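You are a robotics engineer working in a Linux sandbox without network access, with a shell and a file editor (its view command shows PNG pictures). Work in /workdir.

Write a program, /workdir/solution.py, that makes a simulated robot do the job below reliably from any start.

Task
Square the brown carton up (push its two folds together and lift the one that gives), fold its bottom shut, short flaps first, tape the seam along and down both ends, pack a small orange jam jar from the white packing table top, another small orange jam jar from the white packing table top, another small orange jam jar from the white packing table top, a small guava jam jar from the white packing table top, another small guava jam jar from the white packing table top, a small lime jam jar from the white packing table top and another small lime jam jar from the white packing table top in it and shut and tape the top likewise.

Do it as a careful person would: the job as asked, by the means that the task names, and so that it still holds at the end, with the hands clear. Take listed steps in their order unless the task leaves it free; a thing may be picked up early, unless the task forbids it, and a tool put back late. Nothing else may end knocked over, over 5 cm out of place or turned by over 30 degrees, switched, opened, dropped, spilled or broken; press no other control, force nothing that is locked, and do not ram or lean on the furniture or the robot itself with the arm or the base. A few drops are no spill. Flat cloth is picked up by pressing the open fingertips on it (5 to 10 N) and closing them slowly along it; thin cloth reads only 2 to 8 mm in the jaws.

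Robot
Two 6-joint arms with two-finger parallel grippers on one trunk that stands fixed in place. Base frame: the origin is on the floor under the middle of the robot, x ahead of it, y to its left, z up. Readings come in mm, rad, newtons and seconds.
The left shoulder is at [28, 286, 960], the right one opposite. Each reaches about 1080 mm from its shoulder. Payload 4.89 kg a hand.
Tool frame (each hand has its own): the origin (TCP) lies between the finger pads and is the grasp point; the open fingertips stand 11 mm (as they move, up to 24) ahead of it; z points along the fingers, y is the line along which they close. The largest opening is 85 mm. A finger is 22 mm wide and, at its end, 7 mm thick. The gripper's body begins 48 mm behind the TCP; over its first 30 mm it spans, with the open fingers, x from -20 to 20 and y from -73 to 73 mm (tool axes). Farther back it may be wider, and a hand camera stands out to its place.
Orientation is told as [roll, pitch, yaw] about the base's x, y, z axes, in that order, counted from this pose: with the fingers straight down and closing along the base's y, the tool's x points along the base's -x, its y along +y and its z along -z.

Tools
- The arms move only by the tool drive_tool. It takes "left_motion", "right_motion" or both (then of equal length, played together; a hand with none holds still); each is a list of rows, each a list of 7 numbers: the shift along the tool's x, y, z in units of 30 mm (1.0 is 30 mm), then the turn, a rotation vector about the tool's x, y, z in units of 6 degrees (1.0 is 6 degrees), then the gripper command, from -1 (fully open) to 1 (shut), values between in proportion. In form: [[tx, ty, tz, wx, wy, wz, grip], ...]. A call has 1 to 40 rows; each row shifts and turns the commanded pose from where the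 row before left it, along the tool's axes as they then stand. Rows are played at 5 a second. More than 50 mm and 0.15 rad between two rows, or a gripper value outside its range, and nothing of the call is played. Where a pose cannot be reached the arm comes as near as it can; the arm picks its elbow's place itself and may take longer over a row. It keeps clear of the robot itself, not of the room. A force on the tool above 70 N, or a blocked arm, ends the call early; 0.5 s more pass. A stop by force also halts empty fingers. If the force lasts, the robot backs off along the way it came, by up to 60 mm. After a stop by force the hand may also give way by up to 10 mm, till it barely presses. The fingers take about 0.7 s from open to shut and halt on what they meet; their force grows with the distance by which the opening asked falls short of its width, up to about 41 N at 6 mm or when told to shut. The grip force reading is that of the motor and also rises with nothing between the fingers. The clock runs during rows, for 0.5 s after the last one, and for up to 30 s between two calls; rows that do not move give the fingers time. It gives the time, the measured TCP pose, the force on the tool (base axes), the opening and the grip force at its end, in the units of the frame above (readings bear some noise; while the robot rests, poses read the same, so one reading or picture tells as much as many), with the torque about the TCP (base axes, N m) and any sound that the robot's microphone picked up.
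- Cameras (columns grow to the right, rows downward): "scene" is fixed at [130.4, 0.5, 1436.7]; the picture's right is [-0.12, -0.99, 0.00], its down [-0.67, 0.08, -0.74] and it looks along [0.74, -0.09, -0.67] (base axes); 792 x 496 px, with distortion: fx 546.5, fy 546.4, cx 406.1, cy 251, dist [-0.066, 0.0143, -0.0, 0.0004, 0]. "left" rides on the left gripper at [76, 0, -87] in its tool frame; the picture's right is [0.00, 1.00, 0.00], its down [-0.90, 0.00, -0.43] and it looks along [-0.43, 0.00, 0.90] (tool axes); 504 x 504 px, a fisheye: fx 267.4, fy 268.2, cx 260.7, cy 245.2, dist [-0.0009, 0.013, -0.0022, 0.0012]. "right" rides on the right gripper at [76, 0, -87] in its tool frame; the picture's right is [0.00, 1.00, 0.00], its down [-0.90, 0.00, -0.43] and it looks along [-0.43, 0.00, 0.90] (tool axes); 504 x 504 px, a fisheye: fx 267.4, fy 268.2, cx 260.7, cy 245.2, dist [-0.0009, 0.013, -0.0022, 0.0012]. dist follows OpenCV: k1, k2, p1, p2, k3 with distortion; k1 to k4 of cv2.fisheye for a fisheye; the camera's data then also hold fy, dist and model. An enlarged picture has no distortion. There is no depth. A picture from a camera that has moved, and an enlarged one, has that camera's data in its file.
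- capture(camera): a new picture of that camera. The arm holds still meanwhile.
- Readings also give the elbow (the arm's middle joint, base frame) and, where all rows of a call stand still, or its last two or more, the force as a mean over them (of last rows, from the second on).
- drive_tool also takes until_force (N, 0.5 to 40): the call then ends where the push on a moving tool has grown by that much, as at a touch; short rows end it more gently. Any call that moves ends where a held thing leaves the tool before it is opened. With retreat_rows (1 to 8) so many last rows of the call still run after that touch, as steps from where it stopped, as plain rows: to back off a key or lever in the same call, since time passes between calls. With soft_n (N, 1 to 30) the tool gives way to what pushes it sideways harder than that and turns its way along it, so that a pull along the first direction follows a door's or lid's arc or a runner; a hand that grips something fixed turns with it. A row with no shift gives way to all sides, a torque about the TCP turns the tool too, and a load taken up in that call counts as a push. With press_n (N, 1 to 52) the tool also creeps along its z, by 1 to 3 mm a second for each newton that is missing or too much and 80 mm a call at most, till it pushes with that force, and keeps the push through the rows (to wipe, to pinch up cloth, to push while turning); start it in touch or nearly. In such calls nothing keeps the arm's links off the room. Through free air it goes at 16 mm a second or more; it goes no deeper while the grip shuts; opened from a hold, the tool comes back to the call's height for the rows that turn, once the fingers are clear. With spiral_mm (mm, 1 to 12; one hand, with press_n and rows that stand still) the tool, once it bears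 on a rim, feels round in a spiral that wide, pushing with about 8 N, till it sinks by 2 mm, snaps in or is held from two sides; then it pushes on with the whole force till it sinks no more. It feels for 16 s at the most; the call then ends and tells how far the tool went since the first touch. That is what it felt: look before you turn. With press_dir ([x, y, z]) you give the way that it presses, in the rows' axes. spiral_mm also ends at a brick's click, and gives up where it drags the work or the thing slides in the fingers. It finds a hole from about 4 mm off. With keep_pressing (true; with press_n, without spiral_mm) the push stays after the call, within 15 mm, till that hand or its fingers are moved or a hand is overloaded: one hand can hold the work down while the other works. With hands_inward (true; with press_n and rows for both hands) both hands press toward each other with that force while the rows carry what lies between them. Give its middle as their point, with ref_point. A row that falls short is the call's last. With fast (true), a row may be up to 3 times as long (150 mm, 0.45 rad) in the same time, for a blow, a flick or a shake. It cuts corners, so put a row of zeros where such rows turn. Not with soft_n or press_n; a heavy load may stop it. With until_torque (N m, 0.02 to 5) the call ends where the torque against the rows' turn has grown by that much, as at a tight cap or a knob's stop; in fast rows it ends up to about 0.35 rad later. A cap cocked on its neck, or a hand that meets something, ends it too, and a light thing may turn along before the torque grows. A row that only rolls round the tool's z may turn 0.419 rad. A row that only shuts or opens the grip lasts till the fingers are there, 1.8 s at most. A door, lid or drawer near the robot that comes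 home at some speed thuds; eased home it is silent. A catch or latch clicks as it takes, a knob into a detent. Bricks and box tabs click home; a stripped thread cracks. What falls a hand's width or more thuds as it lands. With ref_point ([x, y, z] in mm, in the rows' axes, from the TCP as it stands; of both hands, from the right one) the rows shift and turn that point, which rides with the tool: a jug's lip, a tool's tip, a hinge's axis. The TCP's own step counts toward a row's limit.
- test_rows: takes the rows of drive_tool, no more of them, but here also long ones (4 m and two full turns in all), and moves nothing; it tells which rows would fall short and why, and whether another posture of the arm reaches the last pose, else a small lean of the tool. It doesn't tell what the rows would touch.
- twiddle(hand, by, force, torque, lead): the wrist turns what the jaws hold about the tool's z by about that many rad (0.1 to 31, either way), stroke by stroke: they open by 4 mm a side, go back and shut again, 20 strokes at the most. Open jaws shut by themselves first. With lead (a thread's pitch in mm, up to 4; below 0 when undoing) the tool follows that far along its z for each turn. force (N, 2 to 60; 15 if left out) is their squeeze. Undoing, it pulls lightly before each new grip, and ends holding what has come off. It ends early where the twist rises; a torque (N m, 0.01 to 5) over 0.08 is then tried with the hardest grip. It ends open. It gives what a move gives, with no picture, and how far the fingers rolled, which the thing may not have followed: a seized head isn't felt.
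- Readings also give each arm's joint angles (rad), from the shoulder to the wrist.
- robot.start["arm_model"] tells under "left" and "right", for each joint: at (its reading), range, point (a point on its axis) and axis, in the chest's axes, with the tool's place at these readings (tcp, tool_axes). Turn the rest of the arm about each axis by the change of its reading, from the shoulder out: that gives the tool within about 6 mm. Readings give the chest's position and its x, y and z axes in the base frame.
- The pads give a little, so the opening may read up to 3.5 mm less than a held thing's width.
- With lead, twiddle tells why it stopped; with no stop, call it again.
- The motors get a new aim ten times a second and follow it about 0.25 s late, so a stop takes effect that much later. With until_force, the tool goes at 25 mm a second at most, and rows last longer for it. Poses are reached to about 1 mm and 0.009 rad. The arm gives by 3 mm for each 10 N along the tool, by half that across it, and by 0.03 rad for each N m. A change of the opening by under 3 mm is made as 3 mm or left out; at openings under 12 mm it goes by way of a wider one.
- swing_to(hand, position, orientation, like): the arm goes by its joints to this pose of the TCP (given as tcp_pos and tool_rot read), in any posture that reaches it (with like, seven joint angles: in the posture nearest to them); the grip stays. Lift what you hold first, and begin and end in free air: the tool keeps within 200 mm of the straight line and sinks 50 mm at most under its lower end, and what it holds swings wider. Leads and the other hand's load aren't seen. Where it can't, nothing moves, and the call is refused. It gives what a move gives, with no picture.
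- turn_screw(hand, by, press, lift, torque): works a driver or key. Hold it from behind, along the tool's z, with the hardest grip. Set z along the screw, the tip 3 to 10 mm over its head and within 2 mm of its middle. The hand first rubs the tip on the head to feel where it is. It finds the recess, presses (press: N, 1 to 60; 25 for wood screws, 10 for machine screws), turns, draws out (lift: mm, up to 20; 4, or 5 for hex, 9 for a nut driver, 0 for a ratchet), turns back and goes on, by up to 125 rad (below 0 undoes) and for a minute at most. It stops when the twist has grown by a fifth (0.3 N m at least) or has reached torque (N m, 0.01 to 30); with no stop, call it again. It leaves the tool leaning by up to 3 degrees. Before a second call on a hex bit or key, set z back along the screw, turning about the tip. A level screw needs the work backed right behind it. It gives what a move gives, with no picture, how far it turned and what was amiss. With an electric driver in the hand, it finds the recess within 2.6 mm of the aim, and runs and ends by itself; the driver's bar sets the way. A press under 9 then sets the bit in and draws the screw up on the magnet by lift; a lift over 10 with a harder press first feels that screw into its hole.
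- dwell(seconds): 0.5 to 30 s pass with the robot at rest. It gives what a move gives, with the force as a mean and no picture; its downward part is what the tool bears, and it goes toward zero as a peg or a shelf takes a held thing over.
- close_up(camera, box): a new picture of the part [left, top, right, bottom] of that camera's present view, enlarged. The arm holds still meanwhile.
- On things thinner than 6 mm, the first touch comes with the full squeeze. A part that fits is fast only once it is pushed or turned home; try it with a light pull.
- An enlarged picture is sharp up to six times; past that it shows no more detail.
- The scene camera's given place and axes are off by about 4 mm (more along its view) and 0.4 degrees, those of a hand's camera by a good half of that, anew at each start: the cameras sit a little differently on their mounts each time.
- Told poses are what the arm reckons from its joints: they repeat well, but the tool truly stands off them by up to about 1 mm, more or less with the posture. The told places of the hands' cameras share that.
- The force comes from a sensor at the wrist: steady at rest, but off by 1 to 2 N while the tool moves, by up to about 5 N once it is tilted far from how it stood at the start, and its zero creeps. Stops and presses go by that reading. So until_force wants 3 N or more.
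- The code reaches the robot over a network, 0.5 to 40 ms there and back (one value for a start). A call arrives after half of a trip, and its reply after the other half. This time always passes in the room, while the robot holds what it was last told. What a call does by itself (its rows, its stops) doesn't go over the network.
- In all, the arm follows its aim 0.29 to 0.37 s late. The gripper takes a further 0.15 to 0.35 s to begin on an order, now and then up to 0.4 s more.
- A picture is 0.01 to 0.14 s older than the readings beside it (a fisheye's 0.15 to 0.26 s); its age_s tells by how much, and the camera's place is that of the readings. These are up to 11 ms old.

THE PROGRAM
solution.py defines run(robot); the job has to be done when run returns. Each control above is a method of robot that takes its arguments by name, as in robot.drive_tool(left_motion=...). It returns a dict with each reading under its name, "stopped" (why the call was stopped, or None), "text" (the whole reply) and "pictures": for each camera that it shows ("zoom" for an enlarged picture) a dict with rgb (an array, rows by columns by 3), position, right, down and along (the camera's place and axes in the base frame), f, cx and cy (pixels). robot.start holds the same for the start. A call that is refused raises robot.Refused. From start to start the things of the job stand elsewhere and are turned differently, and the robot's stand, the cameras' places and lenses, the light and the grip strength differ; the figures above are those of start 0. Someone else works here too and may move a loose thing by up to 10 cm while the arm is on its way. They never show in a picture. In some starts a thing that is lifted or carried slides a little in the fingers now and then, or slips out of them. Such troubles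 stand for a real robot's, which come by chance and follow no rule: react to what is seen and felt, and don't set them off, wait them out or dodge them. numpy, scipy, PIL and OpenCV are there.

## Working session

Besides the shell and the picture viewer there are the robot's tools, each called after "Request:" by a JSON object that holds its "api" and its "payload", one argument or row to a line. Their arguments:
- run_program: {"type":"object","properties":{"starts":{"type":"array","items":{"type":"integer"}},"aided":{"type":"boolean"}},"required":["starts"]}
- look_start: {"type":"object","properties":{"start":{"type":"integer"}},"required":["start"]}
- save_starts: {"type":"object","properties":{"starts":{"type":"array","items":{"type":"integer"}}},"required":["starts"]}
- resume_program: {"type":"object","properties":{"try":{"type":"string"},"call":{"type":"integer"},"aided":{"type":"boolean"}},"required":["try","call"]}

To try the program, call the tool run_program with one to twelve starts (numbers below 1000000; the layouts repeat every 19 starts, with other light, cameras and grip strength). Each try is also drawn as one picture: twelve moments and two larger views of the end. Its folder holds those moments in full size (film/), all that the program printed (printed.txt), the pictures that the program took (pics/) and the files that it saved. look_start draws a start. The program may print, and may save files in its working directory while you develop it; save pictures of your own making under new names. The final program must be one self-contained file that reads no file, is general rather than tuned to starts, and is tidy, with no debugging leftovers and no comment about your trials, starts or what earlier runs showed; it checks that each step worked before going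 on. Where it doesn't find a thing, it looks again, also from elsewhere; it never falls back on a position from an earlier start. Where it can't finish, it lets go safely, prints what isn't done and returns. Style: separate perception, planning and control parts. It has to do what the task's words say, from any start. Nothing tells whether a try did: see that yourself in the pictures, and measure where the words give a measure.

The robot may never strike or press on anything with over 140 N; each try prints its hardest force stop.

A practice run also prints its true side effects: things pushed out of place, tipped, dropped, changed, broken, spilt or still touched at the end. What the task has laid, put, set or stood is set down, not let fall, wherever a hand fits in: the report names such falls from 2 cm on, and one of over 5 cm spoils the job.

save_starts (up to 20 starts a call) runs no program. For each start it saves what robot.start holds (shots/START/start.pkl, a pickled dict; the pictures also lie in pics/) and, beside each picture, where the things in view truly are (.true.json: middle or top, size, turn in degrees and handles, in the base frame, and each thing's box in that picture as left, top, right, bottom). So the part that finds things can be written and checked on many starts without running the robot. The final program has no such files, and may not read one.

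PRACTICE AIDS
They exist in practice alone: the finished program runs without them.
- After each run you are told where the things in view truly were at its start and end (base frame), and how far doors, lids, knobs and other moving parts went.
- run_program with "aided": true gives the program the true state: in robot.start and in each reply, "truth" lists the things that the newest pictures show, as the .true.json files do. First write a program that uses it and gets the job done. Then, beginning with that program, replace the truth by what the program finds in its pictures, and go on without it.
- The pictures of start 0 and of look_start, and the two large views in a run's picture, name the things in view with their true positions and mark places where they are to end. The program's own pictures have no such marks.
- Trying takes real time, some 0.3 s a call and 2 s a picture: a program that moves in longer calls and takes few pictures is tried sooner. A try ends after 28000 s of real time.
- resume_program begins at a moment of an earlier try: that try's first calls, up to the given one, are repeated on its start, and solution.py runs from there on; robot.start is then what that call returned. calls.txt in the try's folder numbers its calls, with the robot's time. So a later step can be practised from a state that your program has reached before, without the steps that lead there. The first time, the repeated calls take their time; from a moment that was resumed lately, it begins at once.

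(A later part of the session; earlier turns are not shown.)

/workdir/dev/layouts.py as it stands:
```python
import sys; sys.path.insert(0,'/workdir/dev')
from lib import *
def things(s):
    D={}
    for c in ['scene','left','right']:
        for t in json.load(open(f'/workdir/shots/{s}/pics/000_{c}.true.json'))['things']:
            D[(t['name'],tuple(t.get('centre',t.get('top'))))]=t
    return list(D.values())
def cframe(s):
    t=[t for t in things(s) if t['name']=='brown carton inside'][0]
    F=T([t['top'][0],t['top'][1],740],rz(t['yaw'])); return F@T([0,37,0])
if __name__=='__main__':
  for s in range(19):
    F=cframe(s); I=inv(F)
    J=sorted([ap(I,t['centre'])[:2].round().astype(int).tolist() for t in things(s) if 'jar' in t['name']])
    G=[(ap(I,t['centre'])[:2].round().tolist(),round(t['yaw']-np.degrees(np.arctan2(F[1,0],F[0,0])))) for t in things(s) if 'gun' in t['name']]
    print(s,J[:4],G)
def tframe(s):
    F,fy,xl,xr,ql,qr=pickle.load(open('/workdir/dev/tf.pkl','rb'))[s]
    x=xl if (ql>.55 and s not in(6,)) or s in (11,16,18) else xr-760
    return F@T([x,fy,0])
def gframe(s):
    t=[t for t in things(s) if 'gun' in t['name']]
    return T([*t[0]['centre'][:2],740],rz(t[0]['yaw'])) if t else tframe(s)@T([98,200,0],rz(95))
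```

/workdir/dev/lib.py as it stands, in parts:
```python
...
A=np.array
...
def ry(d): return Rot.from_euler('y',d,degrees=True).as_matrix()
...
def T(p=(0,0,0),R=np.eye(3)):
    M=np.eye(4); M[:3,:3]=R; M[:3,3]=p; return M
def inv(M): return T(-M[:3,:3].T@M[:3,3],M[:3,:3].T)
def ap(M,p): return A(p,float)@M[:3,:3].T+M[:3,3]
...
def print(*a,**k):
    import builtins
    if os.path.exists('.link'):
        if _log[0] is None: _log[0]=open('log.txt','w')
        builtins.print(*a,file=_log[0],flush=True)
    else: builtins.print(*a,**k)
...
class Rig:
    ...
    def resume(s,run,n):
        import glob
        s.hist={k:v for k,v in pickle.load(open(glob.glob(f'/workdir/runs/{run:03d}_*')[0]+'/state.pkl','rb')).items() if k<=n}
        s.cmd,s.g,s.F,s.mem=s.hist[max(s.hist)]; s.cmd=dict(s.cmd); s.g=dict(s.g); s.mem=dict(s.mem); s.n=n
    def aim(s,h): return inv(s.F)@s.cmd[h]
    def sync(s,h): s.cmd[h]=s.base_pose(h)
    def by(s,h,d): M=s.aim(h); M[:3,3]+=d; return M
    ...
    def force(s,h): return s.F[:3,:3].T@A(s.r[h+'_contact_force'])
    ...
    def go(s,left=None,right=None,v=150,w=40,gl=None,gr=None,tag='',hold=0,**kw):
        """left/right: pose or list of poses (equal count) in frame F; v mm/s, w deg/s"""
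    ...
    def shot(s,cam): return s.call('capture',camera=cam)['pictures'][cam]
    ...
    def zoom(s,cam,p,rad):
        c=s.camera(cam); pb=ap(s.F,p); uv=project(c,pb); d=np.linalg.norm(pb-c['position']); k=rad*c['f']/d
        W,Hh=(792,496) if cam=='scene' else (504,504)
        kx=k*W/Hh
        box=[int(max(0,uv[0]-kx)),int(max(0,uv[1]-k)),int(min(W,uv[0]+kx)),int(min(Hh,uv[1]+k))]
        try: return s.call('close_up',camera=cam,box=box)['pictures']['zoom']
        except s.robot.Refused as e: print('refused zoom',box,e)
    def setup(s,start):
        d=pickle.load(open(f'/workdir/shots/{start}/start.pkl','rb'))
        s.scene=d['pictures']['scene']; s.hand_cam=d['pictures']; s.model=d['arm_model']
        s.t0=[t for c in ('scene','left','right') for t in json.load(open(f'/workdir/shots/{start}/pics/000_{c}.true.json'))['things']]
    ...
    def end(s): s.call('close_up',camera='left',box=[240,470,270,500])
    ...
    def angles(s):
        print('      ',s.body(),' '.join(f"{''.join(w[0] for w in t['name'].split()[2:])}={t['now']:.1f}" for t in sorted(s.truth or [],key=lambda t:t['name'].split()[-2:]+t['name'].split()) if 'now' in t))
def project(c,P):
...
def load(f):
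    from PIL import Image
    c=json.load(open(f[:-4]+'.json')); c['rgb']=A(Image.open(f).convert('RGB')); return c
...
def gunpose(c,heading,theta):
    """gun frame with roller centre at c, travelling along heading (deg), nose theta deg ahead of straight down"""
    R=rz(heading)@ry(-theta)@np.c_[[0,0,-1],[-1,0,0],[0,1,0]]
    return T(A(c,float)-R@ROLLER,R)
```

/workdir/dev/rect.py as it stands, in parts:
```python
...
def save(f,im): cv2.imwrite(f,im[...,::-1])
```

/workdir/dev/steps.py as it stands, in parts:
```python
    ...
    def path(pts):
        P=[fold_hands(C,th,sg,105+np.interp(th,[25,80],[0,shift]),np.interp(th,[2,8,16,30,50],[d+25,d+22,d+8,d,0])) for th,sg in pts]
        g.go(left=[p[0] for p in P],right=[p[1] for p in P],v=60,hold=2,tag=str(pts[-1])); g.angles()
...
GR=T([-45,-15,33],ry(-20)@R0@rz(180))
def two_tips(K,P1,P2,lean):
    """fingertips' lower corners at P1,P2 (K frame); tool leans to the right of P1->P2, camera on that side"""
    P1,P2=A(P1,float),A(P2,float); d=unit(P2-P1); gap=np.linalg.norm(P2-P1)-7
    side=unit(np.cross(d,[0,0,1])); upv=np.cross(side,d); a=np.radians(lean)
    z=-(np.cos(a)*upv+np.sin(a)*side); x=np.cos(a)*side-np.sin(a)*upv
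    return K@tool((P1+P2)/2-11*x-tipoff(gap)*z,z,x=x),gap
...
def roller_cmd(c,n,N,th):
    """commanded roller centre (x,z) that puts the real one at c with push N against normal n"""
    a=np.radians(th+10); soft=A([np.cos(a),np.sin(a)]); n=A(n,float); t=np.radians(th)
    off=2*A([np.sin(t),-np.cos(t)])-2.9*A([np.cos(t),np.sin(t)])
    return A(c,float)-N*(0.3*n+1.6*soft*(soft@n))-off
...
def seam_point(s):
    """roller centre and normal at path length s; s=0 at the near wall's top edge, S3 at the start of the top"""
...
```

View /workdir/view/m.png

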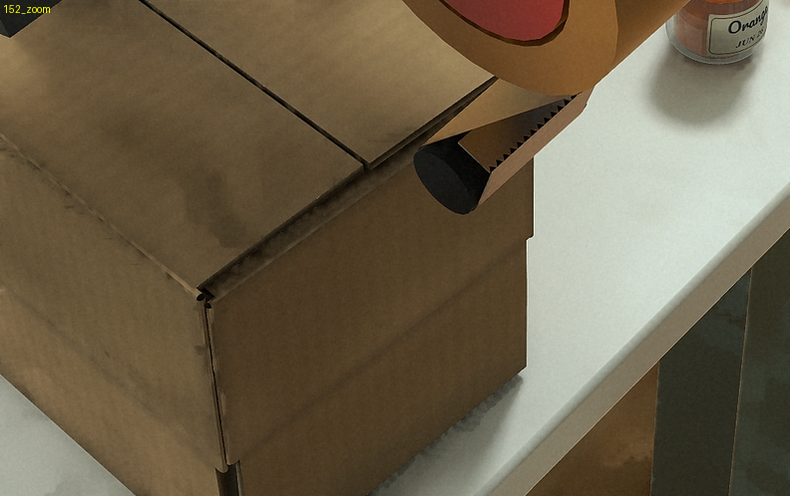

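```bash
cd /workdir; cat > solution.py <<'E'
import sys,time; sys.path.insert(0,'/workdir/dev')
from steps import *
def run(robot):
    g=Rig(robot); g.setup(12); g.resume(18,84); K=g.mem['K']; g.sync('right')
    hand=lambda x,z,th: K@gunpose([x,0,z],0,th)@GR
    def near(x=-110,z=-20,r=80): g.zoom('scene',ap(K,[x,0,z]),r)
    r=6.5
    g.go(left=[hand(-106.5-(r+1)*np.cos(np.radians(b)),3+r*np.sin(np.radians(b)),20-b/4.5) for b in (15,30)],v=20,hold=1)
    print(g.r['text'])
    K=K@T([1.4,0,0])
    def at(s,N,th):
        c,n=seam_point(s); return hand(*roller_cmd(c,n,N,th),th)
    g.go(left=at(6,3.5,-10),v=30); near(); g.go(left=at(6,3.5,-25),v=30); near(); p=6
    for s in (12,18,24,32,45,60,75):
        g.go(left=[at(x,np.interp(x,[10,28],[4,6]),np.interp(x,[6,40],[-25,-35])) for x in np.linspace(p,s,3)[1:]],v=35,w=15,hold=1,tag=f's{s}'); p=s
    near(-90,0); g.angles()
    g.end()
E
```

```text
(no output)
```

Request:
{"api": "resume_program", "payload": {
  "try": "018_start12",
  "call": 84,
  "aided": true
}}

```text
start 12: the program ran to its end; ended at 161 s after 14 calls; force stops 0; side effects: parcel back bottom is still touched; parcel front bottom is still touched; parcel gun is still touched; picture: runs/026_start12/film.png
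truly, at the start (base frame, mm): brown carton middle [582.0, 14.0, 742.0], turned -35.0 degrees; small orange jam jar middle [832.0, -280.0, 766.0], turned -36.0 degrees; brown carton inside top [560.0, -16.0, 813.0], turned -35.0 degrees; small orange jam jar middle [811.0, -145.0, 766.0], turned -53.0 degrees; small orange jam jar middle [767.0, -218.0, 766.0], turned -56.0 degrees; small guava jam jar middle [903.0, -209.0, 766.0], turned -46.0 degrees; small guava jam jar middle [848.0, -90.0, 766.0], turned -47.0 degrees; small lime jam jar middle [899.0, -42.0, 766.0], turned -34.0 degrees; small lime jam jar middle [975.0, -122.0, 766.0], turned -31.0 degrees; brown carton back bottom flap middle [650.0, -131.0, 751.0], turned to 0.0 degrees (shut 90.0, open 0.0); red tape gun middle [492.0, 234.0, 769.0], turned 50.0 degrees; brown carton left top flap middle [596.0, 96.0, 748.0], turned to 0.0 degrees (shut 90.0, open 0.0); brown carton front top flap middle [627.0, 78.0, 742.0], turned to 0.0 degrees (shut 90.0, open 0.0); brown carton left wall middle [553.0, 34.0, 748.0], turned to 2.0 degrees (shut 90.0, open 0.0); brown carton back wall middle [696.0, -67.0, 751.0], turned to 178.0 degrees (shut 90.0, open 0.0); brown carton front bottom flap middle [536.0, -50.0, 742.0], turned to 0.0 degrees (shut 90.0, open 0.0)
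truly, at the end (base frame, mm): brown carton middle [679.0, -48.0, 854.0], turned 41.0 degrees; small orange jam jar middle [832.0, -280.0, 766.0], turned -36.0 degrees; brown carton inside top [633.0, 6.0, 891.0], turned 41.0 degrees; small orange jam jar middle [811.0, -145.0, 766.0], turned -53.0 degrees; small orange jam jar middle [767.0, -218.0, 766.0], turned -56.0 degrees; small guava jam jar middle [903.0, -209.0, 766.0], turned -46.0 degrees; small guava jam jar middle [848.0, -90.0, 766.0], turned -47.0 degrees; small lime jam jar middle [975.0, -122.0, 766.0], turned -31.0 degrees; brown carton right bottom flap middle [686.0, 51.0, 893.0], turned to 89.7 degrees (shut 90.0, open 0.0); brown carton front bottom flap middle [656.0, -21.0, 897.0], turned to 90.0 degrees (shut 90.0, open 0.0); brown carton back bottom flap middle [608.0, 32.0, 897.0], turned to 90.0 degrees (shut 90.0, open 0.0); red tape gun middle [616.0, -12.0, 1057.0], turned -130.0 degrees; brown carton back wall middle [584.0, 59.0, 854.0], turned to 89.3 degrees (shut 90.0, open 0.0); brown carton left bottom flap middle [577.0, -40.0, 893.0], turned to 89.7 degrees (shut 90.0, open 0.0); brown carton front top flap middle [679.0, -48.0, 775.0], turned to 0.4 degrees (shut 90.0, open 0.0); brown carton left wall middle [551.0, -64.0, 854.0], turned to 90.7 degrees (shut 90.0, open 0.0)
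truly, parts that move: brown carton back bottom flap turns from 90 (shut) to 0 (open) degrees: 0 at the start, 0 to 90 on the way, 90 at the end; brown carton left top flap turns from 90 (shut) to 0 (open) degrees: 0 at the start, 0 to 0 on the way, 0 at the end; brown carton front top flap turns from 90 (shut) to 0 (open) degrees: 0 at the start, 0 to 0.6 on the way, 0.4 at the end; brown carton left wall turns from 90 (shut) to 0 (open) degrees: 2 at the start, 2 to 90.8 on the way, 90.7 at the end; brown carton back wall turns from 90 (shut) to 0 (open) degrees: 178 at the start, 89.2 to 178 on the way, 89.3 at the end; brown carton front bottom flap turns from 90 (shut) to 0 (open) degrees: 0 at the start, 0 to 90.3 on the way, 90 at the end; brown carton left bottom flap turns from 90 (shut) to 0 (open) degrees: 89.5 at the start, 89.5 to 90 on the way, 89.7 at the end; brown carton right bottom flap turns from 90 (shut) to 0 (open) degrees: 89.7 at the start, 89.7 to 89.7 on the way, 89.7 at the end
```

```bash
cd /workdir; ./lg 60; ./mz 2 790 -3:-1
```

```text
/workdir/runs/026_start12
[85] t=145  L p[332.6 -59.  334.5] f[-1.1 -3.  -8.2] g22.1/40 R p[367.2 179.6 184. ] f[0.1 1.7 6.8] g50.4/1
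time: 144.6
left_tcp_pos: [477.7, -115.5, 1074.5]
left_tool_rot: [0.595, -1.159, -1.437]
left_contact_force: [-2.9, -1.3, -8.2]
left_ft_torque: [-0.65, 0.08, 0.0]
left_finger_gap: 22.1
left_finger_force: 39.5
left_joint angles: [0.661, 0.349, 0.0, 2.089, 3.669, 1.44, -0.286]
left_elbow: [170.0, 325.0, 1358.9]
right_tcp_pos: [670.9, 28.7, 924.0]
right_tool_rot: [-0.007, -0.8, 1.764]
right_contact_force: [1.3, 1.1, 6.8]
right_ft_torque: [-0.22, 0.04, 0.14]
right_finger_gap: 50.4
right_finger_force: 1.0
right_joint angles: [0.216, 0.648, 0.0, 1.489, 2.169, 0.771, -1.531]
right_elbow: [309.3, -357.9, 1299.0]
left joints allow a turn about the tool's z of: [2.618, -3.316]
chest position: [0.0, -0.0, 960.0]
chest axes: [[1.0, 0.0, 0.0001], [0.0, 1.0, 0.0001], [-0.0001, -0.0001, 1.0]]
[86] t=148  L p[339.5  19.4 349.7] f[-0.7 -4.5 -8.3] g22.1/40 R p[367.3 179.9 184.1] f[0.5 3.  6.8] g50.4/1
[88] t=151  L p[343.5  70.1 342. ] f[-1.2 -4.6 -6.8] g22.1/40 R p[367.3 179.9 184.2] f[0.1 3.1 7.2] g50.4/0
[90] t=152 s12 L p[344.3  79.3 345.9] f[-1.2 -3.7 -4.8] g22.1/40 R p[367.3 179.9 184.2] f[0.2 3.  6.8] g50.4/0
[91] t=153 s18 L p[346.   88.2 346.9] f[-0.8 -5.  -8.1] g22.1/40 R p[367.2 179.9 183.9] f[-0.   4.   6.3] g50.4/1
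[92] t=154 s24 L p[346.4  97.  348.6] f[-0.4 -3.7 -6.8] g22.1/40 R p[367.1 179.9 183.3] f[-0.   3.1  5. ] g50.4/0
[93] t=156 s32 L p[347.5 110.6 346.6] f[-0.2 -2.1 -2.5] g22.1/40 R p[367.  179.7 182.2] f[-0.2  2.8  3.9] g49.9/0
[94] t=158 s45 L p[349.6 131.2 343.2] f[-0.6 -1.6 -1.9] g22.1/40 R p[367.  179.7 181.9] f[-0.   2.7  4. ] g49.9/0
[95] t=159 s60 L p[350.9 145.4 342.7] f[-0.7 -3.3 -2.4] g22.1/40 R p[367.3 179.5 181.6] f[-0.7  3.7  3.5] g50.4/0
[96] t=161 s75 L p[352.2 156.4 342.6] f[ -0.8 -13.   -1.5] g22.7/40 R p[367.4 180.7 181.2] f[ 0.8 10.   2.5] g49.9/0
       c[427.2 131.1 114. ] yaw86 tilt90 bw=89.3 bbf=90.0 fbf=90.0 lbf=89.7 lw=90.7 ftf=0.4
['122_zoom.png', '131_zoom.png']
```

View /workdir/view/m.png

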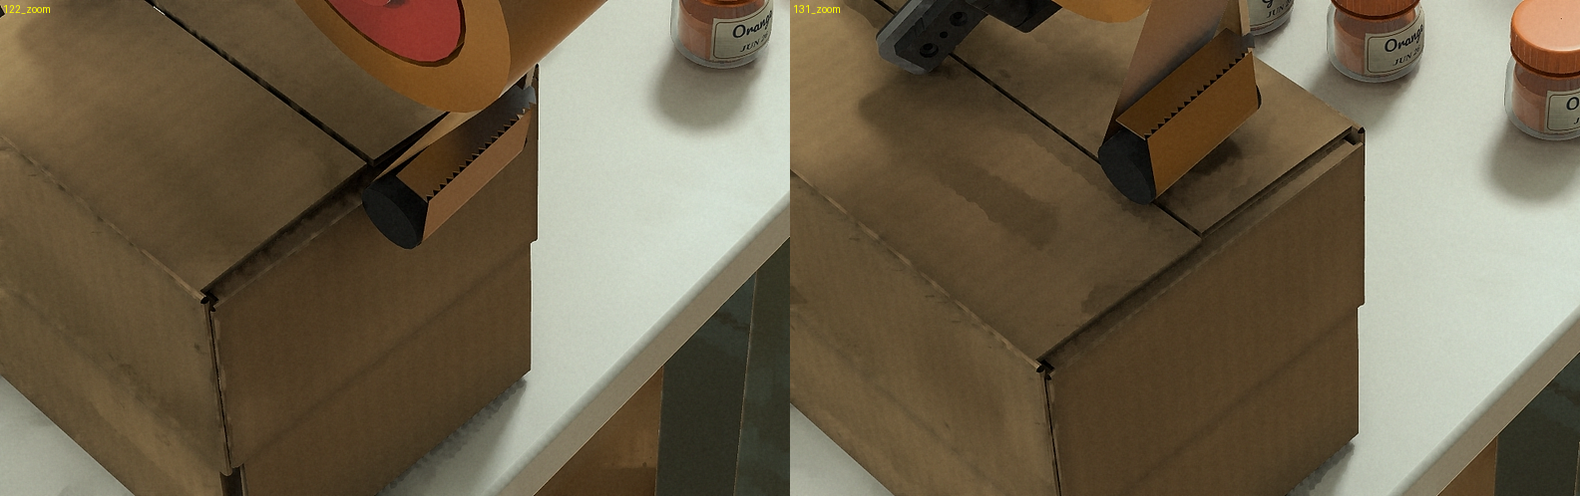

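```bash
cd /workdir; cat > dev/ov.py <<'E'
from steps import *
import cv2,glob
def overlay(f,lines,out,scale=2,crop=None,gain=1.5):
    c=load(f); im=cv2.resize(np.clip(c['rgb']*gain,0,255).astype(np.uint8),None,fx=scale,fy=scale,interpolation=cv2.INTER_CUBIC)
    for P,col in lines:
        uv=(project(c,A(P,float))+.5)*scale-.5; cv2.polylines(im,[np.round(uv*16).astype(np.int32)],False,col,1,cv2.LINE_AA,4)
    if crop: im=im[crop[1]*scale:crop[3]*scale,crop[0]*scale:crop[2]*scale]
    from PIL import Image; Image.fromarray(im).save(out)
def state(run,n):
    h=pickle.load(open(glob.glob(f'/workdir/runs/{run:03d}_*')[0]+'/state.pkl','rb')); return h[max(k for k in h if k<=n)]
def circ(M,c,r,z): t=np.linspace(0,2*np.pi,40); return ap(M,np.c_[c[0]+r*np.cos(t),c[1]+r*np.sin(t),z+0*t])
E
cd dev; python3 - <<'E'
from ov import *
cmd,gg,F,mem=state(21,91); K=F@mem['K']; G=cmd['left']@inv(GR)
L=[(ap(K,[[-105,73.5,5.75],[-105,-73.5,5.75],[105,-73.5,5.75],[105,73.5,5.75],[-105,73.5,5.75]]),(0,255,0)),(ap(K,[[-105,0,5.75],[105,0,5.75]]),(0,255,0)),(ap(K,[[-108.5,70,-1.75],[-108.5,-70,-1.75]]),(0,255,255))]
L+=[(circ(G,(143.5,-47.6),12,z),(255,0,255)) for z in (4,54)]+[(circ(G,(38,14),52,55),(255,0,255))]
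overlay('../runs/021_start12/pics/123_zoom.png',L,'../view/m.png',2,(150,0,650,420))
E
```

```text
(no output)
```

View /workdir/view/m.png

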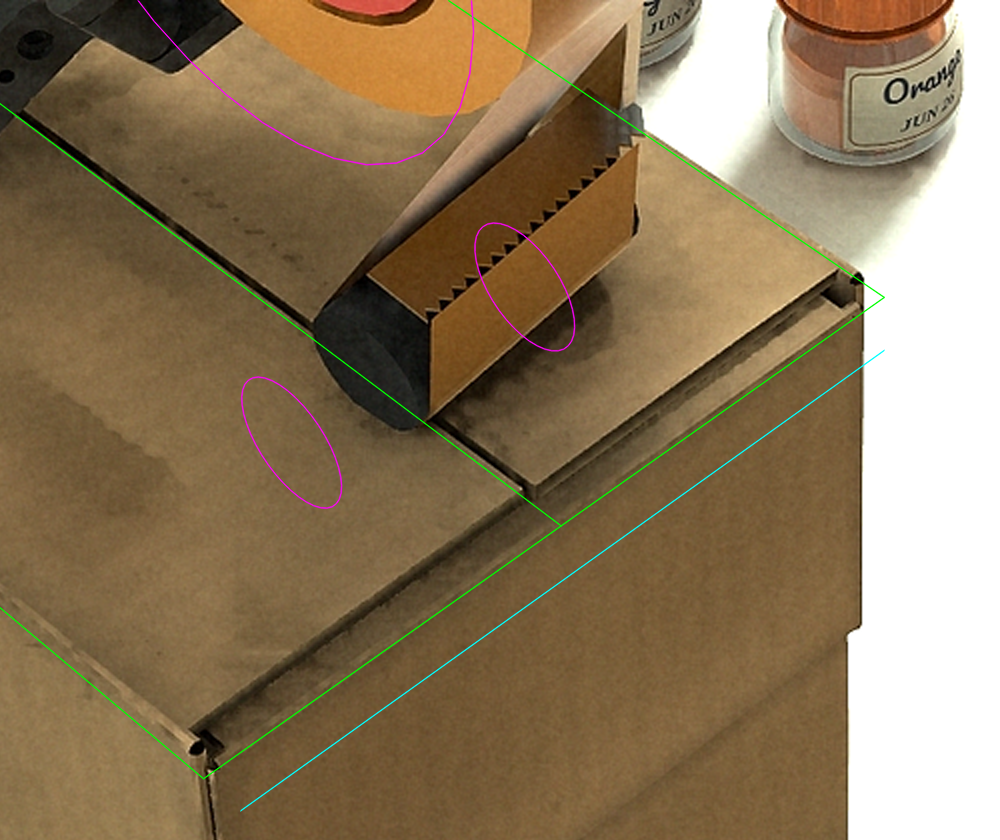

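```bash
cd /workdir
cat > solution.py <<'E'
import sys,time; sys.path.insert(0,'/workdir/dev')
from steps import *
def run(robot):
    g=Rig(robot); g.setup(12); g.resume(18,77); K=g.mem['K']
    p=GR[:3,3]; G2=T(p,ry(-5))@T(-p)@GR
    hand=lambda x,z,th: K@gunpose([x,0,z],0,th)@G2
    def near(x=-110,z=-20,r=80): g.zoom('scene',ap(K,[x,0,z]),r)
    th=lambda s:np.interp(s,[-25,10,40],[0,-25,-35])
    def at(s,N):
        c,n=seam_point(s); return hand(*roller_cmd(c,n,N,th(s)),th(s))
    Nf=lambda s:np.interp(s,[10,28],[4,6])
    g.go(left=at(-35,-4),hold=2,tag='free'); g.shot('left'); g.go(left=at(-35,4),v=20,hold=2,tag='on')
    p=-35
    for s in (-20,-8,0,5,10,15,20,25,32,45,60):
        g.go(left=[at(x,Nf(x)) for x in np.linspace(p,s,3)[1:]],v=35,w=15,hold=1,tag=f's{s}'); p=s
    near(-90,0); g.angles()
    g.end()
E
```

```text
(no output)
```

Request:
{"api": "resume_program", "payload": {
  "try": "018_start12",
  "call": 77,
  "aided": true
}}

```text
start 12: the program ran to its end; ended at 154 s after 16 calls; force stops 0; side effects: parcel back bottom is still touched; parcel front bottom is still touched; parcel gun is still touched; picture: runs/027_start12/film.png
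truly, at the start (base frame, mm): brown carton middle [582.0, 14.0, 742.0], turned -35.0 degrees; small orange jam jar middle [832.0, -280.0, 766.0], turned -36.0 degrees; brown carton inside top [560.0, -16.0, 813.0], turned -35.0 degrees; small orange jam jar middle [811.0, -145.0, 766.0], turned -53.0 degrees; small orange jam jar middle [767.0, -218.0, 766.0], turned -56.0 degrees; small guava jam jar middle [903.0, -209.0, 766.0], turned -46.0 degrees; small guava jam jar middle [848.0, -90.0, 766.0], turned -47.0 degrees; small lime jam jar middle [899.0, -42.0, 766.0], turned -34.0 degrees; small lime jam jar middle [975.0, -122.0, 766.0], turned -31.0 degrees; brown carton back bottom flap middle [650.0, -131.0, 751.0], turned to 0.0 degrees (shut 90.0, open 0.0); red tape gun middle [492.0, 234.0, 769.0], turned 50.0 degrees; brown carton left top flap middle [596.0, 96.0, 748.0], turned to 0.0 degrees (shut 90.0, open 0.0); brown carton front top flap middle [627.0, 78.0, 742.0], turned to 0.0 degrees (shut 90.0, open 0.0); brown carton left wall middle [553.0, 34.0, 748.0], turned to 2.0 degrees (shut 90.0, open 0.0); brown carton back wall middle [696.0, -67.0, 751.0], turned to 178.0 degrees (shut 90.0, open 0.0); brown carton front bottom flap middle [536.0, -50.0, 742.0], turned to 0.0 degrees (shut 90.0, open 0.0)
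truly, at the end (base frame, mm): brown carton middle [676.0, -52.0, 854.0], turned 40.0 degrees; small orange jam jar middle [832.0, -280.0, 766.0], turned -36.0 degrees; brown carton inside top [629.0, 3.0, 891.0], turned 40.0 degrees; small orange jam jar middle [811.0, -145.0, 766.0], turned -53.0 degrees; small orange jam jar middle [767.0, -218.0, 766.0], turned -56.0 degrees; small guava jam jar middle [903.0, -209.0, 766.0], turned -46.0 degrees; small guava jam jar middle [848.0, -90.0, 766.0], turned -47.0 degrees; small lime jam jar middle [975.0, -122.0, 766.0], turned -31.0 degrees; brown carton front bottom flap middle [652.0, -25.0, 897.0], turned to 90.3 degrees (shut 90.0, open 0.0); brown carton back bottom flap middle [606.0, 31.0, 897.0], turned to 90.3 degrees (shut 90.0, open 0.0); red tape gun middle [602.0, -19.0, 1054.0], turned -138.0 degrees; brown carton back wall middle [583.0, 58.0, 854.0], turned to 90.5 degrees (shut 90.0, open 0.0); brown carton left bottom flap middle [575.0, -43.0, 893.0], turned to 90.0 degrees (shut 90.0, open 0.0); brown carton front top flap middle [675.0, -52.0, 775.0], turned to 0.6 degrees (shut 90.0, open 0.0); brown carton left wall middle [548.0, -66.0, 854.0], turned to 89.5 degrees (shut 90.0, open 0.0); brown carton back top flap middle [584.0, 58.0, 775.0], turned to 1.6 degrees (shut 90.0, open 0.0)
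truly, parts that move: brown carton back bottom flap turns from 90 (shut) to 0 (open) degrees: 0 at the start, 0 to 90.3 on the way, 90.3 at the end; brown carton left top flap turns from 90 (shut) to 0 (open) degrees: 0 at the start, 0 to 0 on the way, 0 at the end; brown carton front top flap turns from 90 (shut) to 0 (open) degrees: 0 at the start, 0 to 0.6 on the way, 0.6 at the end; brown carton left wall turns from 90 (shut) to 0 (open) degrees: 2 at the start, 2 to 89.5 on the way, 89.5 at the end; brown carton back wall turns from 90 (shut) to 0 (open) degrees: 178 at the start, 90.5 to 178 on the way, 90.5 at the end; brown carton front bottom flap turns from 90 (shut) to 0 (open) degrees: 0 at the start, 0 to 90.3 on the way, 90.3 at the end; brown carton right bottom flap turns from 90 (shut) to 0 (open) degrees: 90 at the start, 90 to 90 on the way, 90 at the end; brown carton right wall turns from 90 (shut) to 0 (open) degrees: 89.5 at the start, 89.5 to 89.5 on the way, 89.5 at the end
```

```bash
cd /workdir; ./lg 60; ./mz 2 700 -3:-1
```

```text
/workdir/runs/027_start12
[78] t=136 free L p[335.3 -27.4 304.4] f[ 0.  -0.6 -8.9] g22.1/40 R p[367.2 179.3 181. ] f[-0.3  2.7 12.4] g50.4/1
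[80] t=138 on L p[336.3 -14.1 306.2] f[-1.1 -4.5 -8.2] g22.1/40 R p[367.2 179.3 181. ] f[-0.1  3.1 12.5] g50.4/1 heard: rip
[81] t=139 s-20 L p[338.3  -2.6 322.6] f[-1.  -4.2 -9.3] g22.1/40 R p[367.2 179.3 181. ] f[-0.   3.1 12.4] g50.4/2 heard: rip
[82] t=142 s-8 L p[340.4  25.9 334.9] f[-0.5 -4.6 -9.2] g22.1/40 R p[367.2 179.3 181. ] f[-0.3  3.1 12.3] g50.4/1 heard: rip
[83] t=143 s0 L p[342.2  45.  340.9] f[-1.1 -4.7 -8.9] g22.1/40 R p[367.2 179.3 181. ] f[-0.   3.  12.7] g50.4/1
[84] t=144 s5 L p[343.   57.6 343.2] f[-0.6 -4.8 -8.5] g22.1/40 R p[367.2 179.3 181. ] f[-0.   3.4 11.8] g50.4/1
[85] t=146 s10 L p[344.4  71.  345.6] f[-0.7 -4.7 -6.6] g22.1/40 R p[367.2 179.3 181. ] f[ 0.1  3.3 11.8] g50.4/1 heard: rip
[86] t=147 s15 L p[345.1  79.5 347.2] f[-0.5 -2.9 -3.8] g22.1/40 R p[367.2 179.3 181. ] f[-0.2  3.2 12.2] g50.4/2
[87] t=148 s20 L p[345.6  87.7 347.6] f[-0.6 -4.9 -6.4] g22.1/40 R p[367.2 179.3 180.9] f[ 0.1  3.5 12.4] g50.9/2
[88] t=149 s25 L p[346.8  95.4 348.5] f[-0.8 -2.6 -5.6] g22.1/39 R p[367.2 179.3 180.9] f[-0.1  3.7 11.7] g50.9/1
[89] t=151 s32 L p[347.5 108.1 346.6] f[-0.4 -2.1 -2.3] g22.1/40 R p[367.2 179.3 180.9] f[ 0.3  3.3 12.1] g50.9/2
[90] t=152 s45 L p[349.3 129.9 342.6] f[-0.8 -1.6 -2.5] g22.1/40 R p[367.2 179.3 180.9] f[-0.2  3.6 12.2] g50.4/2
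[91] t=154 s60 L p[351.3 140.8 341.8] f[-1.7 -9.6 -4.5] g22.1/40 R p[367.4 179.8 180.8] f[ 0.9  5.6 11.3] g50.9/2 heard: rip
       c[427.9 126.1 114. ] yaw85 tilt90 bw=90.5 bbf=90.3 fbf=90.3 lbf=90.0 lw=89.5 ftf=0.6
['108_left.png', '123_zoom.png']
```

View /workdir/view/m.png

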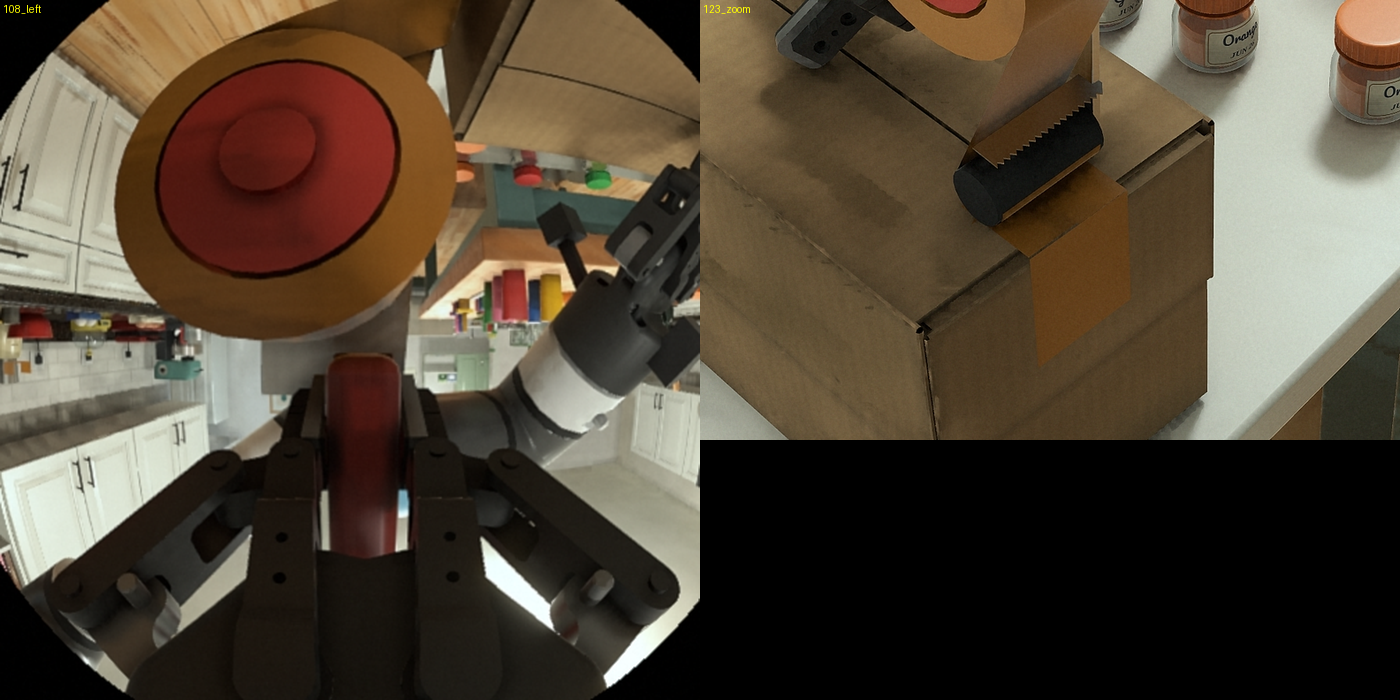

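```bash
cd /workdir
cat > solution.py <<'E'
import sys,time; sys.path.insert(0,'/workdir/dev')
from steps import *
def run(robot):
    g=Rig(robot); g.setup(12); g.resume(27,90); K=g.mem['K']
    p=GR[:3,3]; G2=T(p,ry(-5))@T(-p)@GR
    hand=lambda x,z,th: K@gunpose([x,0,z],0,th)@G2
    def near(x=-110,z=-20,r=80): g.zoom('scene',ap(K,[x,0,z]),r)
    th=lambda s:np.interp(s,[-25,10,40,150,SEND-30],[0,-25,-35,-35,-50])
    def at(s,N,t=None):
        t=th(s) if t is None else t
        c,n=seam_point(s); return hand(*roller_cmd(c,n,N,t),t)
    Nf=lambda s:np.interp(s,[10,28,SEND-28,SEND-10],[4,6,6,4])
    g.go(right=g.by('right',[0,0,8]),v=30); g.angles(); g.go(right=g.by('right',[20,0,30]),v=50); g.angles()
    hold=lambda z:two_tips(K,[-28,-56,5.75+z],[28,-56,5.75+z],50)[0]
    g.go(right=[T([40,0,0])@hold(30),hold(30)]); g.go(right=hold(-5),v=30,hold=2); g.angles()
    p=45
    for s in [*(S3+A([35,52,70,105,140,175,192,210])),SEND-15,SEND,SEND+15,SEND+30,SEND+45,SEND+58]:
        g.go(left=[at(x,Nf(x)) for x in np.linspace(p,s,5)[1:]],v=40,w=15,hold=1,tag=f's{s:.0f} {seam_point(s)[0]}'); p=s
    near(0,0,140); g.angles()
    for t in (-40,-35,-30,-25,-20,-10):
        r=g.go(left=at(p,3,t),v=40,w=15,hold=1,tag=f't{t}')
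        if 'heard' in r['text']: break
    near(100,0,120)
    g.go(left=K@T([15,0,0])@inv(K)@g.aim('left'),v=20,hold=1);g.go(left=K@T([20,0,120])@inv(K)@g.aim('left'),v=60,hold=1)
    near(0,0,170); g.angles()
    g.end()
E
```

```text
(no output)
```

Request:
{"api": "resume_program", "payload": {
  "try": "027_start12",
  "call": 90,
  "aided": true
}}

```text
start 12: the program ran to its end; ended at 199 s after 30 calls; force stops 0; side effects: parcel front bottom is still touched; parcel gun is still touched; picture: runs/028_start12/film.png
truly, at the start (base frame, mm): brown carton middle [582.0, 14.0, 742.0], turned -35.0 degrees; small orange jam jar middle [832.0, -280.0, 766.0], turned -36.0 degrees; brown carton inside top [560.0, -16.0, 813.0], turned -35.0 degrees; small orange jam jar middle [811.0, -145.0, 766.0], turned -53.0 degrees; small orange jam jar middle [767.0, -218.0, 766.0], turned -56.0 degrees; small guava jam jar middle [903.0, -209.0, 766.0], turned -46.0 degrees; small guava jam jar middle [848.0, -90.0, 766.0], turned -47.0 degrees; small lime jam jar middle [899.0, -42.0, 766.0], turned -34.0 degrees; small lime jam jar middle [975.0, -122.0, 766.0], turned -31.0 degrees; brown carton back bottom flap middle [650.0, -131.0, 751.0], turned to 0.0 degrees (shut 90.0, open 0.0); red tape gun middle [492.0, 234.0, 769.0], turned 50.0 degrees; brown carton left top flap middle [596.0, 96.0, 748.0], turned to 0.0 degrees (shut 90.0, open 0.0); brown carton front top flap middle [627.0, 78.0, 742.0], turned to 0.0 degrees (shut 90.0, open 0.0); brown carton left wall middle [553.0, 34.0, 748.0], turned to 2.0 degrees (shut 90.0, open 0.0); brown carton back wall middle [696.0, -67.0, 751.0], turned to 178.0 degrees (shut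 90.0, open 0.0); brown carton front bottom flap middle [536.0, -50.0, 742.0], turned to 0.0 degrees (shut 90.0, open 0.0)
truly, at the end (base frame, mm): brown carton middle [661.0, -67.0, 854.0], turned 49.0 degrees; small orange jam jar middle [832.0, -280.0, 766.0], turned -36.0 degrees; brown carton inside top [607.0, -20.0, 891.0], turned 49.0 degrees; small orange jam jar middle [811.0, -145.0, 766.0], turned -53.0 degrees; small orange jam jar middle [767.0, -218.0, 766.0], turned -56.0 degrees; small guava jam jar middle [903.0, -209.0, 766.0], turned -46.0 degrees; small guava jam jar middle [848.0, -90.0, 766.0], turned -47.0 degrees; small lime jam jar middle [899.0, -42.0, 766.0], turned -34.0 degrees; brown carton front bottom flap middle [634.0, -44.0, 897.0], turned to 90.0 degrees (shut 90.0, open 0.0); red tape gun middle [723.0, 85.0, 1103.0], turned -150.0 degrees; brown carton right bottom flap middle [654.0, 34.0, 893.0], turned to 89.8 degrees (shut 90.0, open 0.0); brown carton back bottom flap middle [580.0, 5.0, 897.0], turned to 90.2 degrees (shut 90.0, open 0.0); brown carton left bottom flap middle [560.0, -73.0, 893.0], turned to 89.8 degrees (shut 90.0, open 0.0); brown carton front top flap middle [661.0, -68.0, 775.0], turned to -1.4 degrees (shut 90.0, open 0.0); brown carton back wall middle [553.0, 29.0, 854.0], turned to 90.5 degrees (shut 90.0, open 0.0); brown carton left wall middle [536.0, -99.0, 854.0], turned to 89.5 degrees (shut 90.0, open 0.0)
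truly, parts that move: brown carton back bottom flap turns from 90 (shut) to 0 (open) degrees: 0 at the start, 0 to 90.3 on the way, 90.2 at the end; brown carton left top flap turns from 90 (shut) to 0 (open) degrees: 0 at the start, 0 to 0 on the way, 0 at the end; brown carton front top flap turns from 90 (shut) to 0 (open) degrees: 0 at the start, -1.4 to 0.7 on the way, -1.4 at the end; brown carton left wall turns from 90 (shut) to 0 (open) degrees: 2 at the start, 2 to 89.5 on the way, 89.5 at the end; brown carton back wall turns from 90 (shut) to 0 (open) degrees: 178 at the start, 90.5 to 178 on the way, 90.5 at the end; brown carton front bottom flap turns from 90 (shut) to 0 (open) degrees: 0 at the start, 0 to 90.3 on the way, 90 at the end; brown carton left bottom flap turns from 90 (shut) to 0 (open) degrees: 90 at the start, 89.7 to 90 on the way, 89.8 at the end; brown carton right bottom flap turns from 90 (shut) to 0 (open) degrees: 89.9 at the start, 89.8 to 89.9 on the way, 89.8 at the end
```

```bash
cd /workdir; ./lg 60; ./mz 2 790 -4:-1
```

```text
/workdir/runs/028_start12
[91] t=154  L p[349.6 130.1 342.8] f[-1.1 -1.6 -2.4] g22.1/40 R p[366.9 178.5 183.7] f[-0.8  1.8  0.9] g50.4/0
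       c[427.2 125.4 114. ] yaw85 tilt90 bw=90.5 bbf=90.3 fbf=90.3 lbf=90.0 lw=89.5 ftf=0.4
[92] t=155  L p[349.4 130.1 343. ] f[ 0.1 -1.3 -1. ] g22.1/40 R p[386.3 178.9 214.5] f[-0.6  2.   0.7] g50.4/0
       c[427.2 125.4 114. ] yaw85 tilt90 bw=90.5 bbf=90.1 fbf=90.0 lbf=89.7 lw=89.5 ftf=0.4
[93] t=157  L p[349.2 130.2 343. ] f[ 0.2 -0.8  0.2] g22.1/40 R p[420.8 127.1 211. ] f[0.3 2.4 0.7] g50.4/0
[94] t=159  L p[349.3 130.  343. ] f[ 0.5 -1.1 -0.6] g22.1/40 R p[421.8 127.6 180.4] f[-0.5  1.3 12.9] g50.4/0
       c[427.2 125.4 114. ] yaw85 tilt90 bw=90.5 bbf=90.2 fbf=90.0 lbf=89.9 lw=89.5 ftf=0.4
[95] t=161 s62 [-70.   17.8] L p[350.9 146.4 342.9] f[-0.4 -1.8 -1.6] g22.1/40 R p[421.9 127.6 180.4] f[-0.1  1.7 13.2] g50.4/1 heard: rip
[96] t=162 s79 [-53.   17.8] L p[352.7 163.  342.6] f[-0.8 -1.8 -0.5] g22.1/40 R p[421.9 127.6 180.4] f[ 0.2  1.9 13. ] g50.4/0 heard: rip
[97] t=164 s97 [-35.   17.8] L p[354.3 180.8 342.7] f[-0.6 -2.2 -1.5] g22.1/40 R p[422.  127.7 180.4] f[-0.   2.  12.9] g50.4/0 heard: rip
[98] t=166 s132 [ 0.  17.8] L p[357.2 216.1 342.7] f[-0.9 -1.8 -2. ] g22.1/40 R p[422.  127.7 180.4] f[-0.3  2.  13.2] g50.4/0 heard: rip
[99] t=169 s167 [35.  17.8] L p[361.2 260.1 338. ] f[-0.6 -2.3 -2.3] g22.1/40 R p[422.  127.6 180.4] f[-0.2  1.9 12.7] g50.4/1 heard: rip
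[100] t=171 s202 [70.  17.8] L p[366.2 313.7 326.2] f[-1.1 -1.8 -2.5] g22.1/40 R p[422.  127.6 180.4] f[ 0.1  1.6 13. ] g50.4/0 heard: rip
[101] t=173 s219 [87.  17.8] L p[367.9 338.9 319.3] f[-1.2 -1.9 -2.7] g22.1/40 R p[422.  127.6 180.4] f[ 0.2  1.9 12.9] g50.4/1 heard: rip
[102] t=175 s237 [105.   17.8] L p[370.3 364.1 312.9] f[-1.1 -2.6 -1.2] g22.1/40 R p[422.  127.6 180.4] f[ 0.1  1.8 12.8] g50.4/1 heard: rip
[103] t=176 s249 [115.2  12.1] L p[370.5 368.4 313.6] f[ 0.1  2.5 -5.5] g22.1/40 R p[422.1 127.7 180.4] f[-0.1  1.2 13.7] g50.4/1
[104] t=178 s264 [120.5  -1.8] L p[370.2 373.3 308.6] f[ 2.   9.5 10.8] g22.1/40 R p[422.  127.7 180.4] f[ 0.1  1.5 12.9] g50.4/1
[105] t=180 s279 [120.5 -16.8] L p[368.2 376.2 297.5] f[ 0.8 16.8 19.7] g23.7/40 R p[421.8 126.1 180.2] f[-1.1 -3.2 14.2] g51.2/2
[106] t=181 s294 [120.5 -31.8] L p[368.1 376.3 280.8] f[-0.  17.5 18. ] g25.9/40 R p[422.3 125.8 180.2] f[ 0.7 -4.8 13.3] g51.5/3
[107] t=183 s309 [120.5 -46.8] L p[371.1 370.  255.8] f[-0.4 -1.  -9.5] g22.1/40 R p[423.  126.5 180.2] f[ 1.1 -1.7 13.1] g51.2/2
[108] t=184 s322 [120.5 -59.8] L p[371.1 369.5 242.8] f[-0.7 -0.8 -9.5] g22.1/39 R p[423.  126.6 180.2] f[ 0.8 -1.5 13.3] g51.2/2
       c[427.9 104.9 114. ] yaw94 tilt90 bbf=90.2 fbf=90.0 lbf=89.9 rbf=89.9 rw=89.5 ftf=-1.3
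[110] t=186 t-40 L p[368.9 343.8 261.1] f[-0.4 -0.9 -9.4] g22.1/40 R p[423.  126.6 180.2] f[ 0.6 -1.8 13.3] g51.2/2
[111] t=188 t-35 L p[367.2 328.4 268.6] f[-0.4 -1.2 -9. ] g22.1/40 R p[423.  126.6 180.2] f[ 0.7 -1.7 13.4] g51.2/3
[112] t=189 t-30 L p[366.  313.2 275.1] f[-0.4 -0.6 -9. ] g22.1/40 R p[423.  126.6 180.2] f[ 0.8 -1.8 13.3] g51.2/2
[113] t=191 t-25 L p[364.5 297.  279.7] f[ 0.  -0.4 -9.3] g22.1/40 R p[423.  126.6 180.2] f[ 0.8 -2.  13.2] g51.2/3
[114] t=192 t-20 L p[362.6 282.2 285. ] f[-0.8  4.7 -5.2] g22.1/40 R p[423.  126.6 180.2] f[ 0.4 -1.8 13.7] g51.2/3
[115] t=194 t-10 L p[357.5 253.2 296.5] f[-1.7 15.8 15.9] g22.4/40 R p[423.  126.6 180.2] f[ 1.1 -1.4 13.1] g51.2/3
[117] t=196  L p[360.3 264.4 290.4] f[-0.6  6.2  3.4] g22.4/40 R p[422.9 126.6 180.2] f[ 1.  -1.4 13.1] g51.2/2
[118] t=199  L p[362.7 282.1 405. ] f[-0.8 -0.1 -9.1] g22.4/40 R p[422.9 126.6 180.2] f[ 0.6 -1.4 13.5] g51.2/3
       c[427.9 104.9 114. ] yaw94 tilt90 bbf=90.2 fbf=90.0 lbf=89.8 rbf=89.8 rw=89.5 ftf=-1.4
['144_zoom.png', '152_zoom.png', '156_zoom.png']
```

View /workdir/view/m.png

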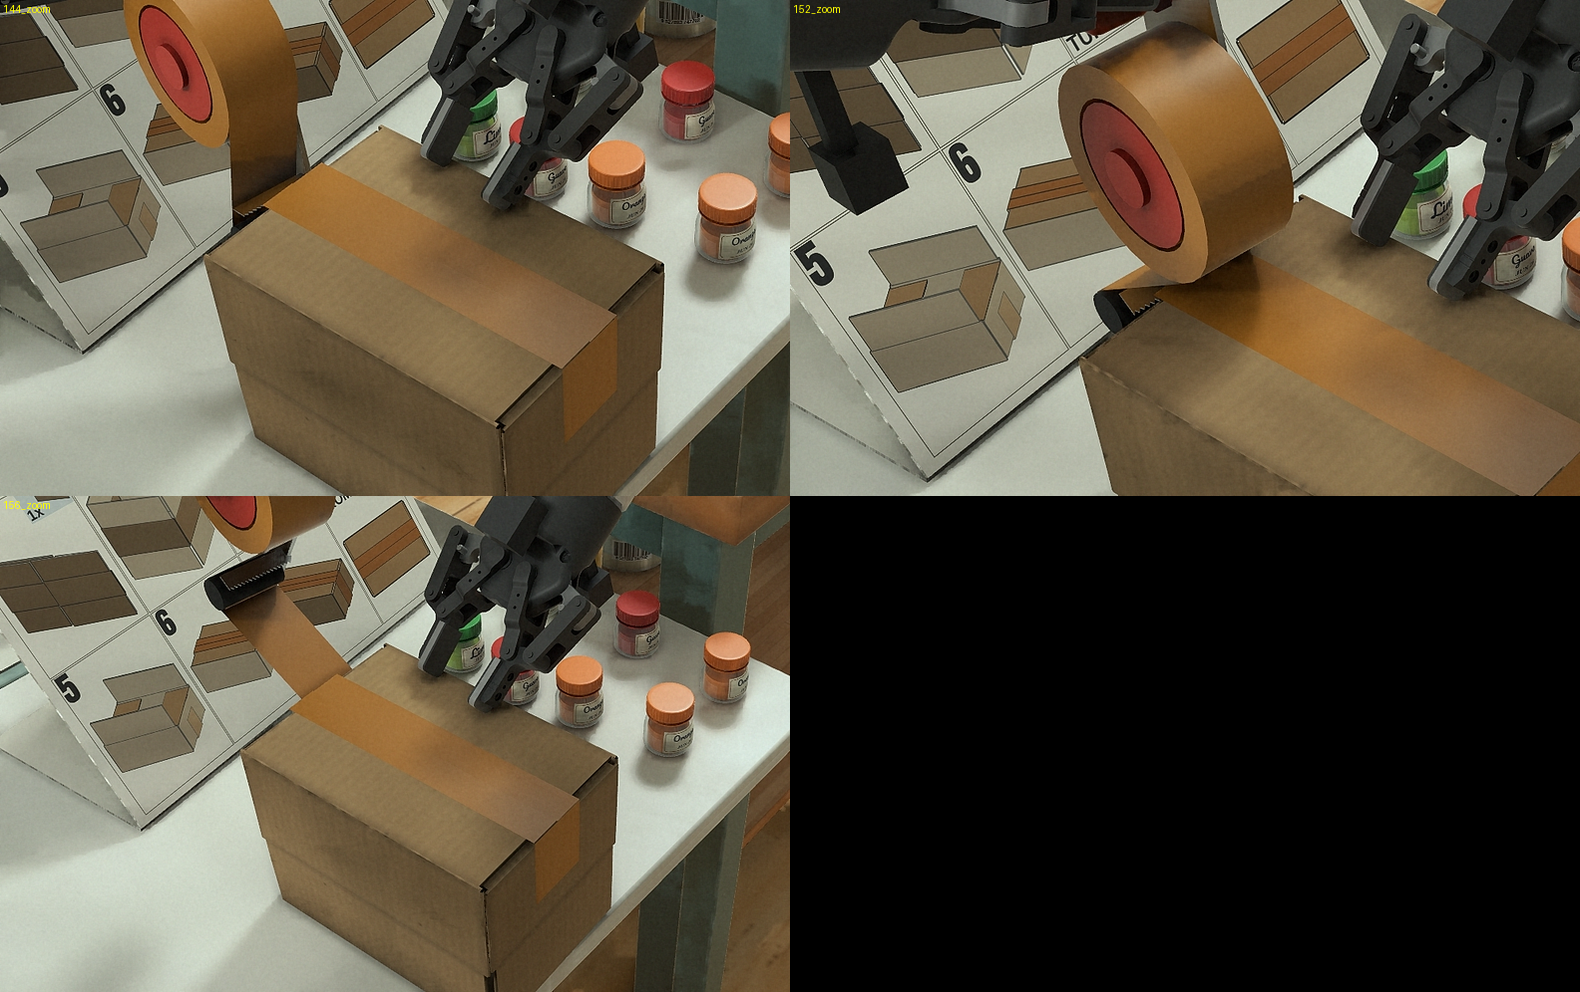

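```bash
cd /workdir
cat > solution.py <<'E'
import sys,time; sys.path.insert(0,'/workdir/dev')
from steps import *
def run(robot):
    g=Rig(robot); g.setup(12); g.resume(28,102); K=g.mem['K']
    p=GR[:3,3]; G2=T(p,ry(-5))@T(-p)@GR
    hand=lambda x,z,th: K@gunpose([x,0,z],0,th)@G2
    def near(x=-110,z=-20,r=80): g.zoom('scene',ap(K,[x,0,z]),r)
    def wall(z,N,t): return hand(*roller_cmd([120.5,z],[1,0],N,t),t)
    g.go(left=[hand(125,22,-50),hand(134,12,-50),wall(-8,-5,-50)],v=40,hold=1)
    g.go(left=wall(-8,4,-50),v=20,hold=1,tag='on')
    for z in (-16,-24,-32,-40,-48,-56): g.go(left=wall(z,4,-50),v=25,hold=1,tag=f'z{z}')
    g.angles()
    for t in (-45,-40,-35,-30,-25,-20):
        r=g.go(left=wall(-56,4,t),v=40,w=15,hold=1,tag=f't{t}')
        if 'heard' in r['text']: break
    g.angles()
    g.go(left=K@T([25,0,0])@inv(K)@g.aim('left'),v=20,hold=1);g.go(left=K@T([10,0,130])@inv(K)@g.aim('left'),v=60,hold=1)
    near(50,30,130); g.angles()
    g.end()
E
```

```text
(no output)
```

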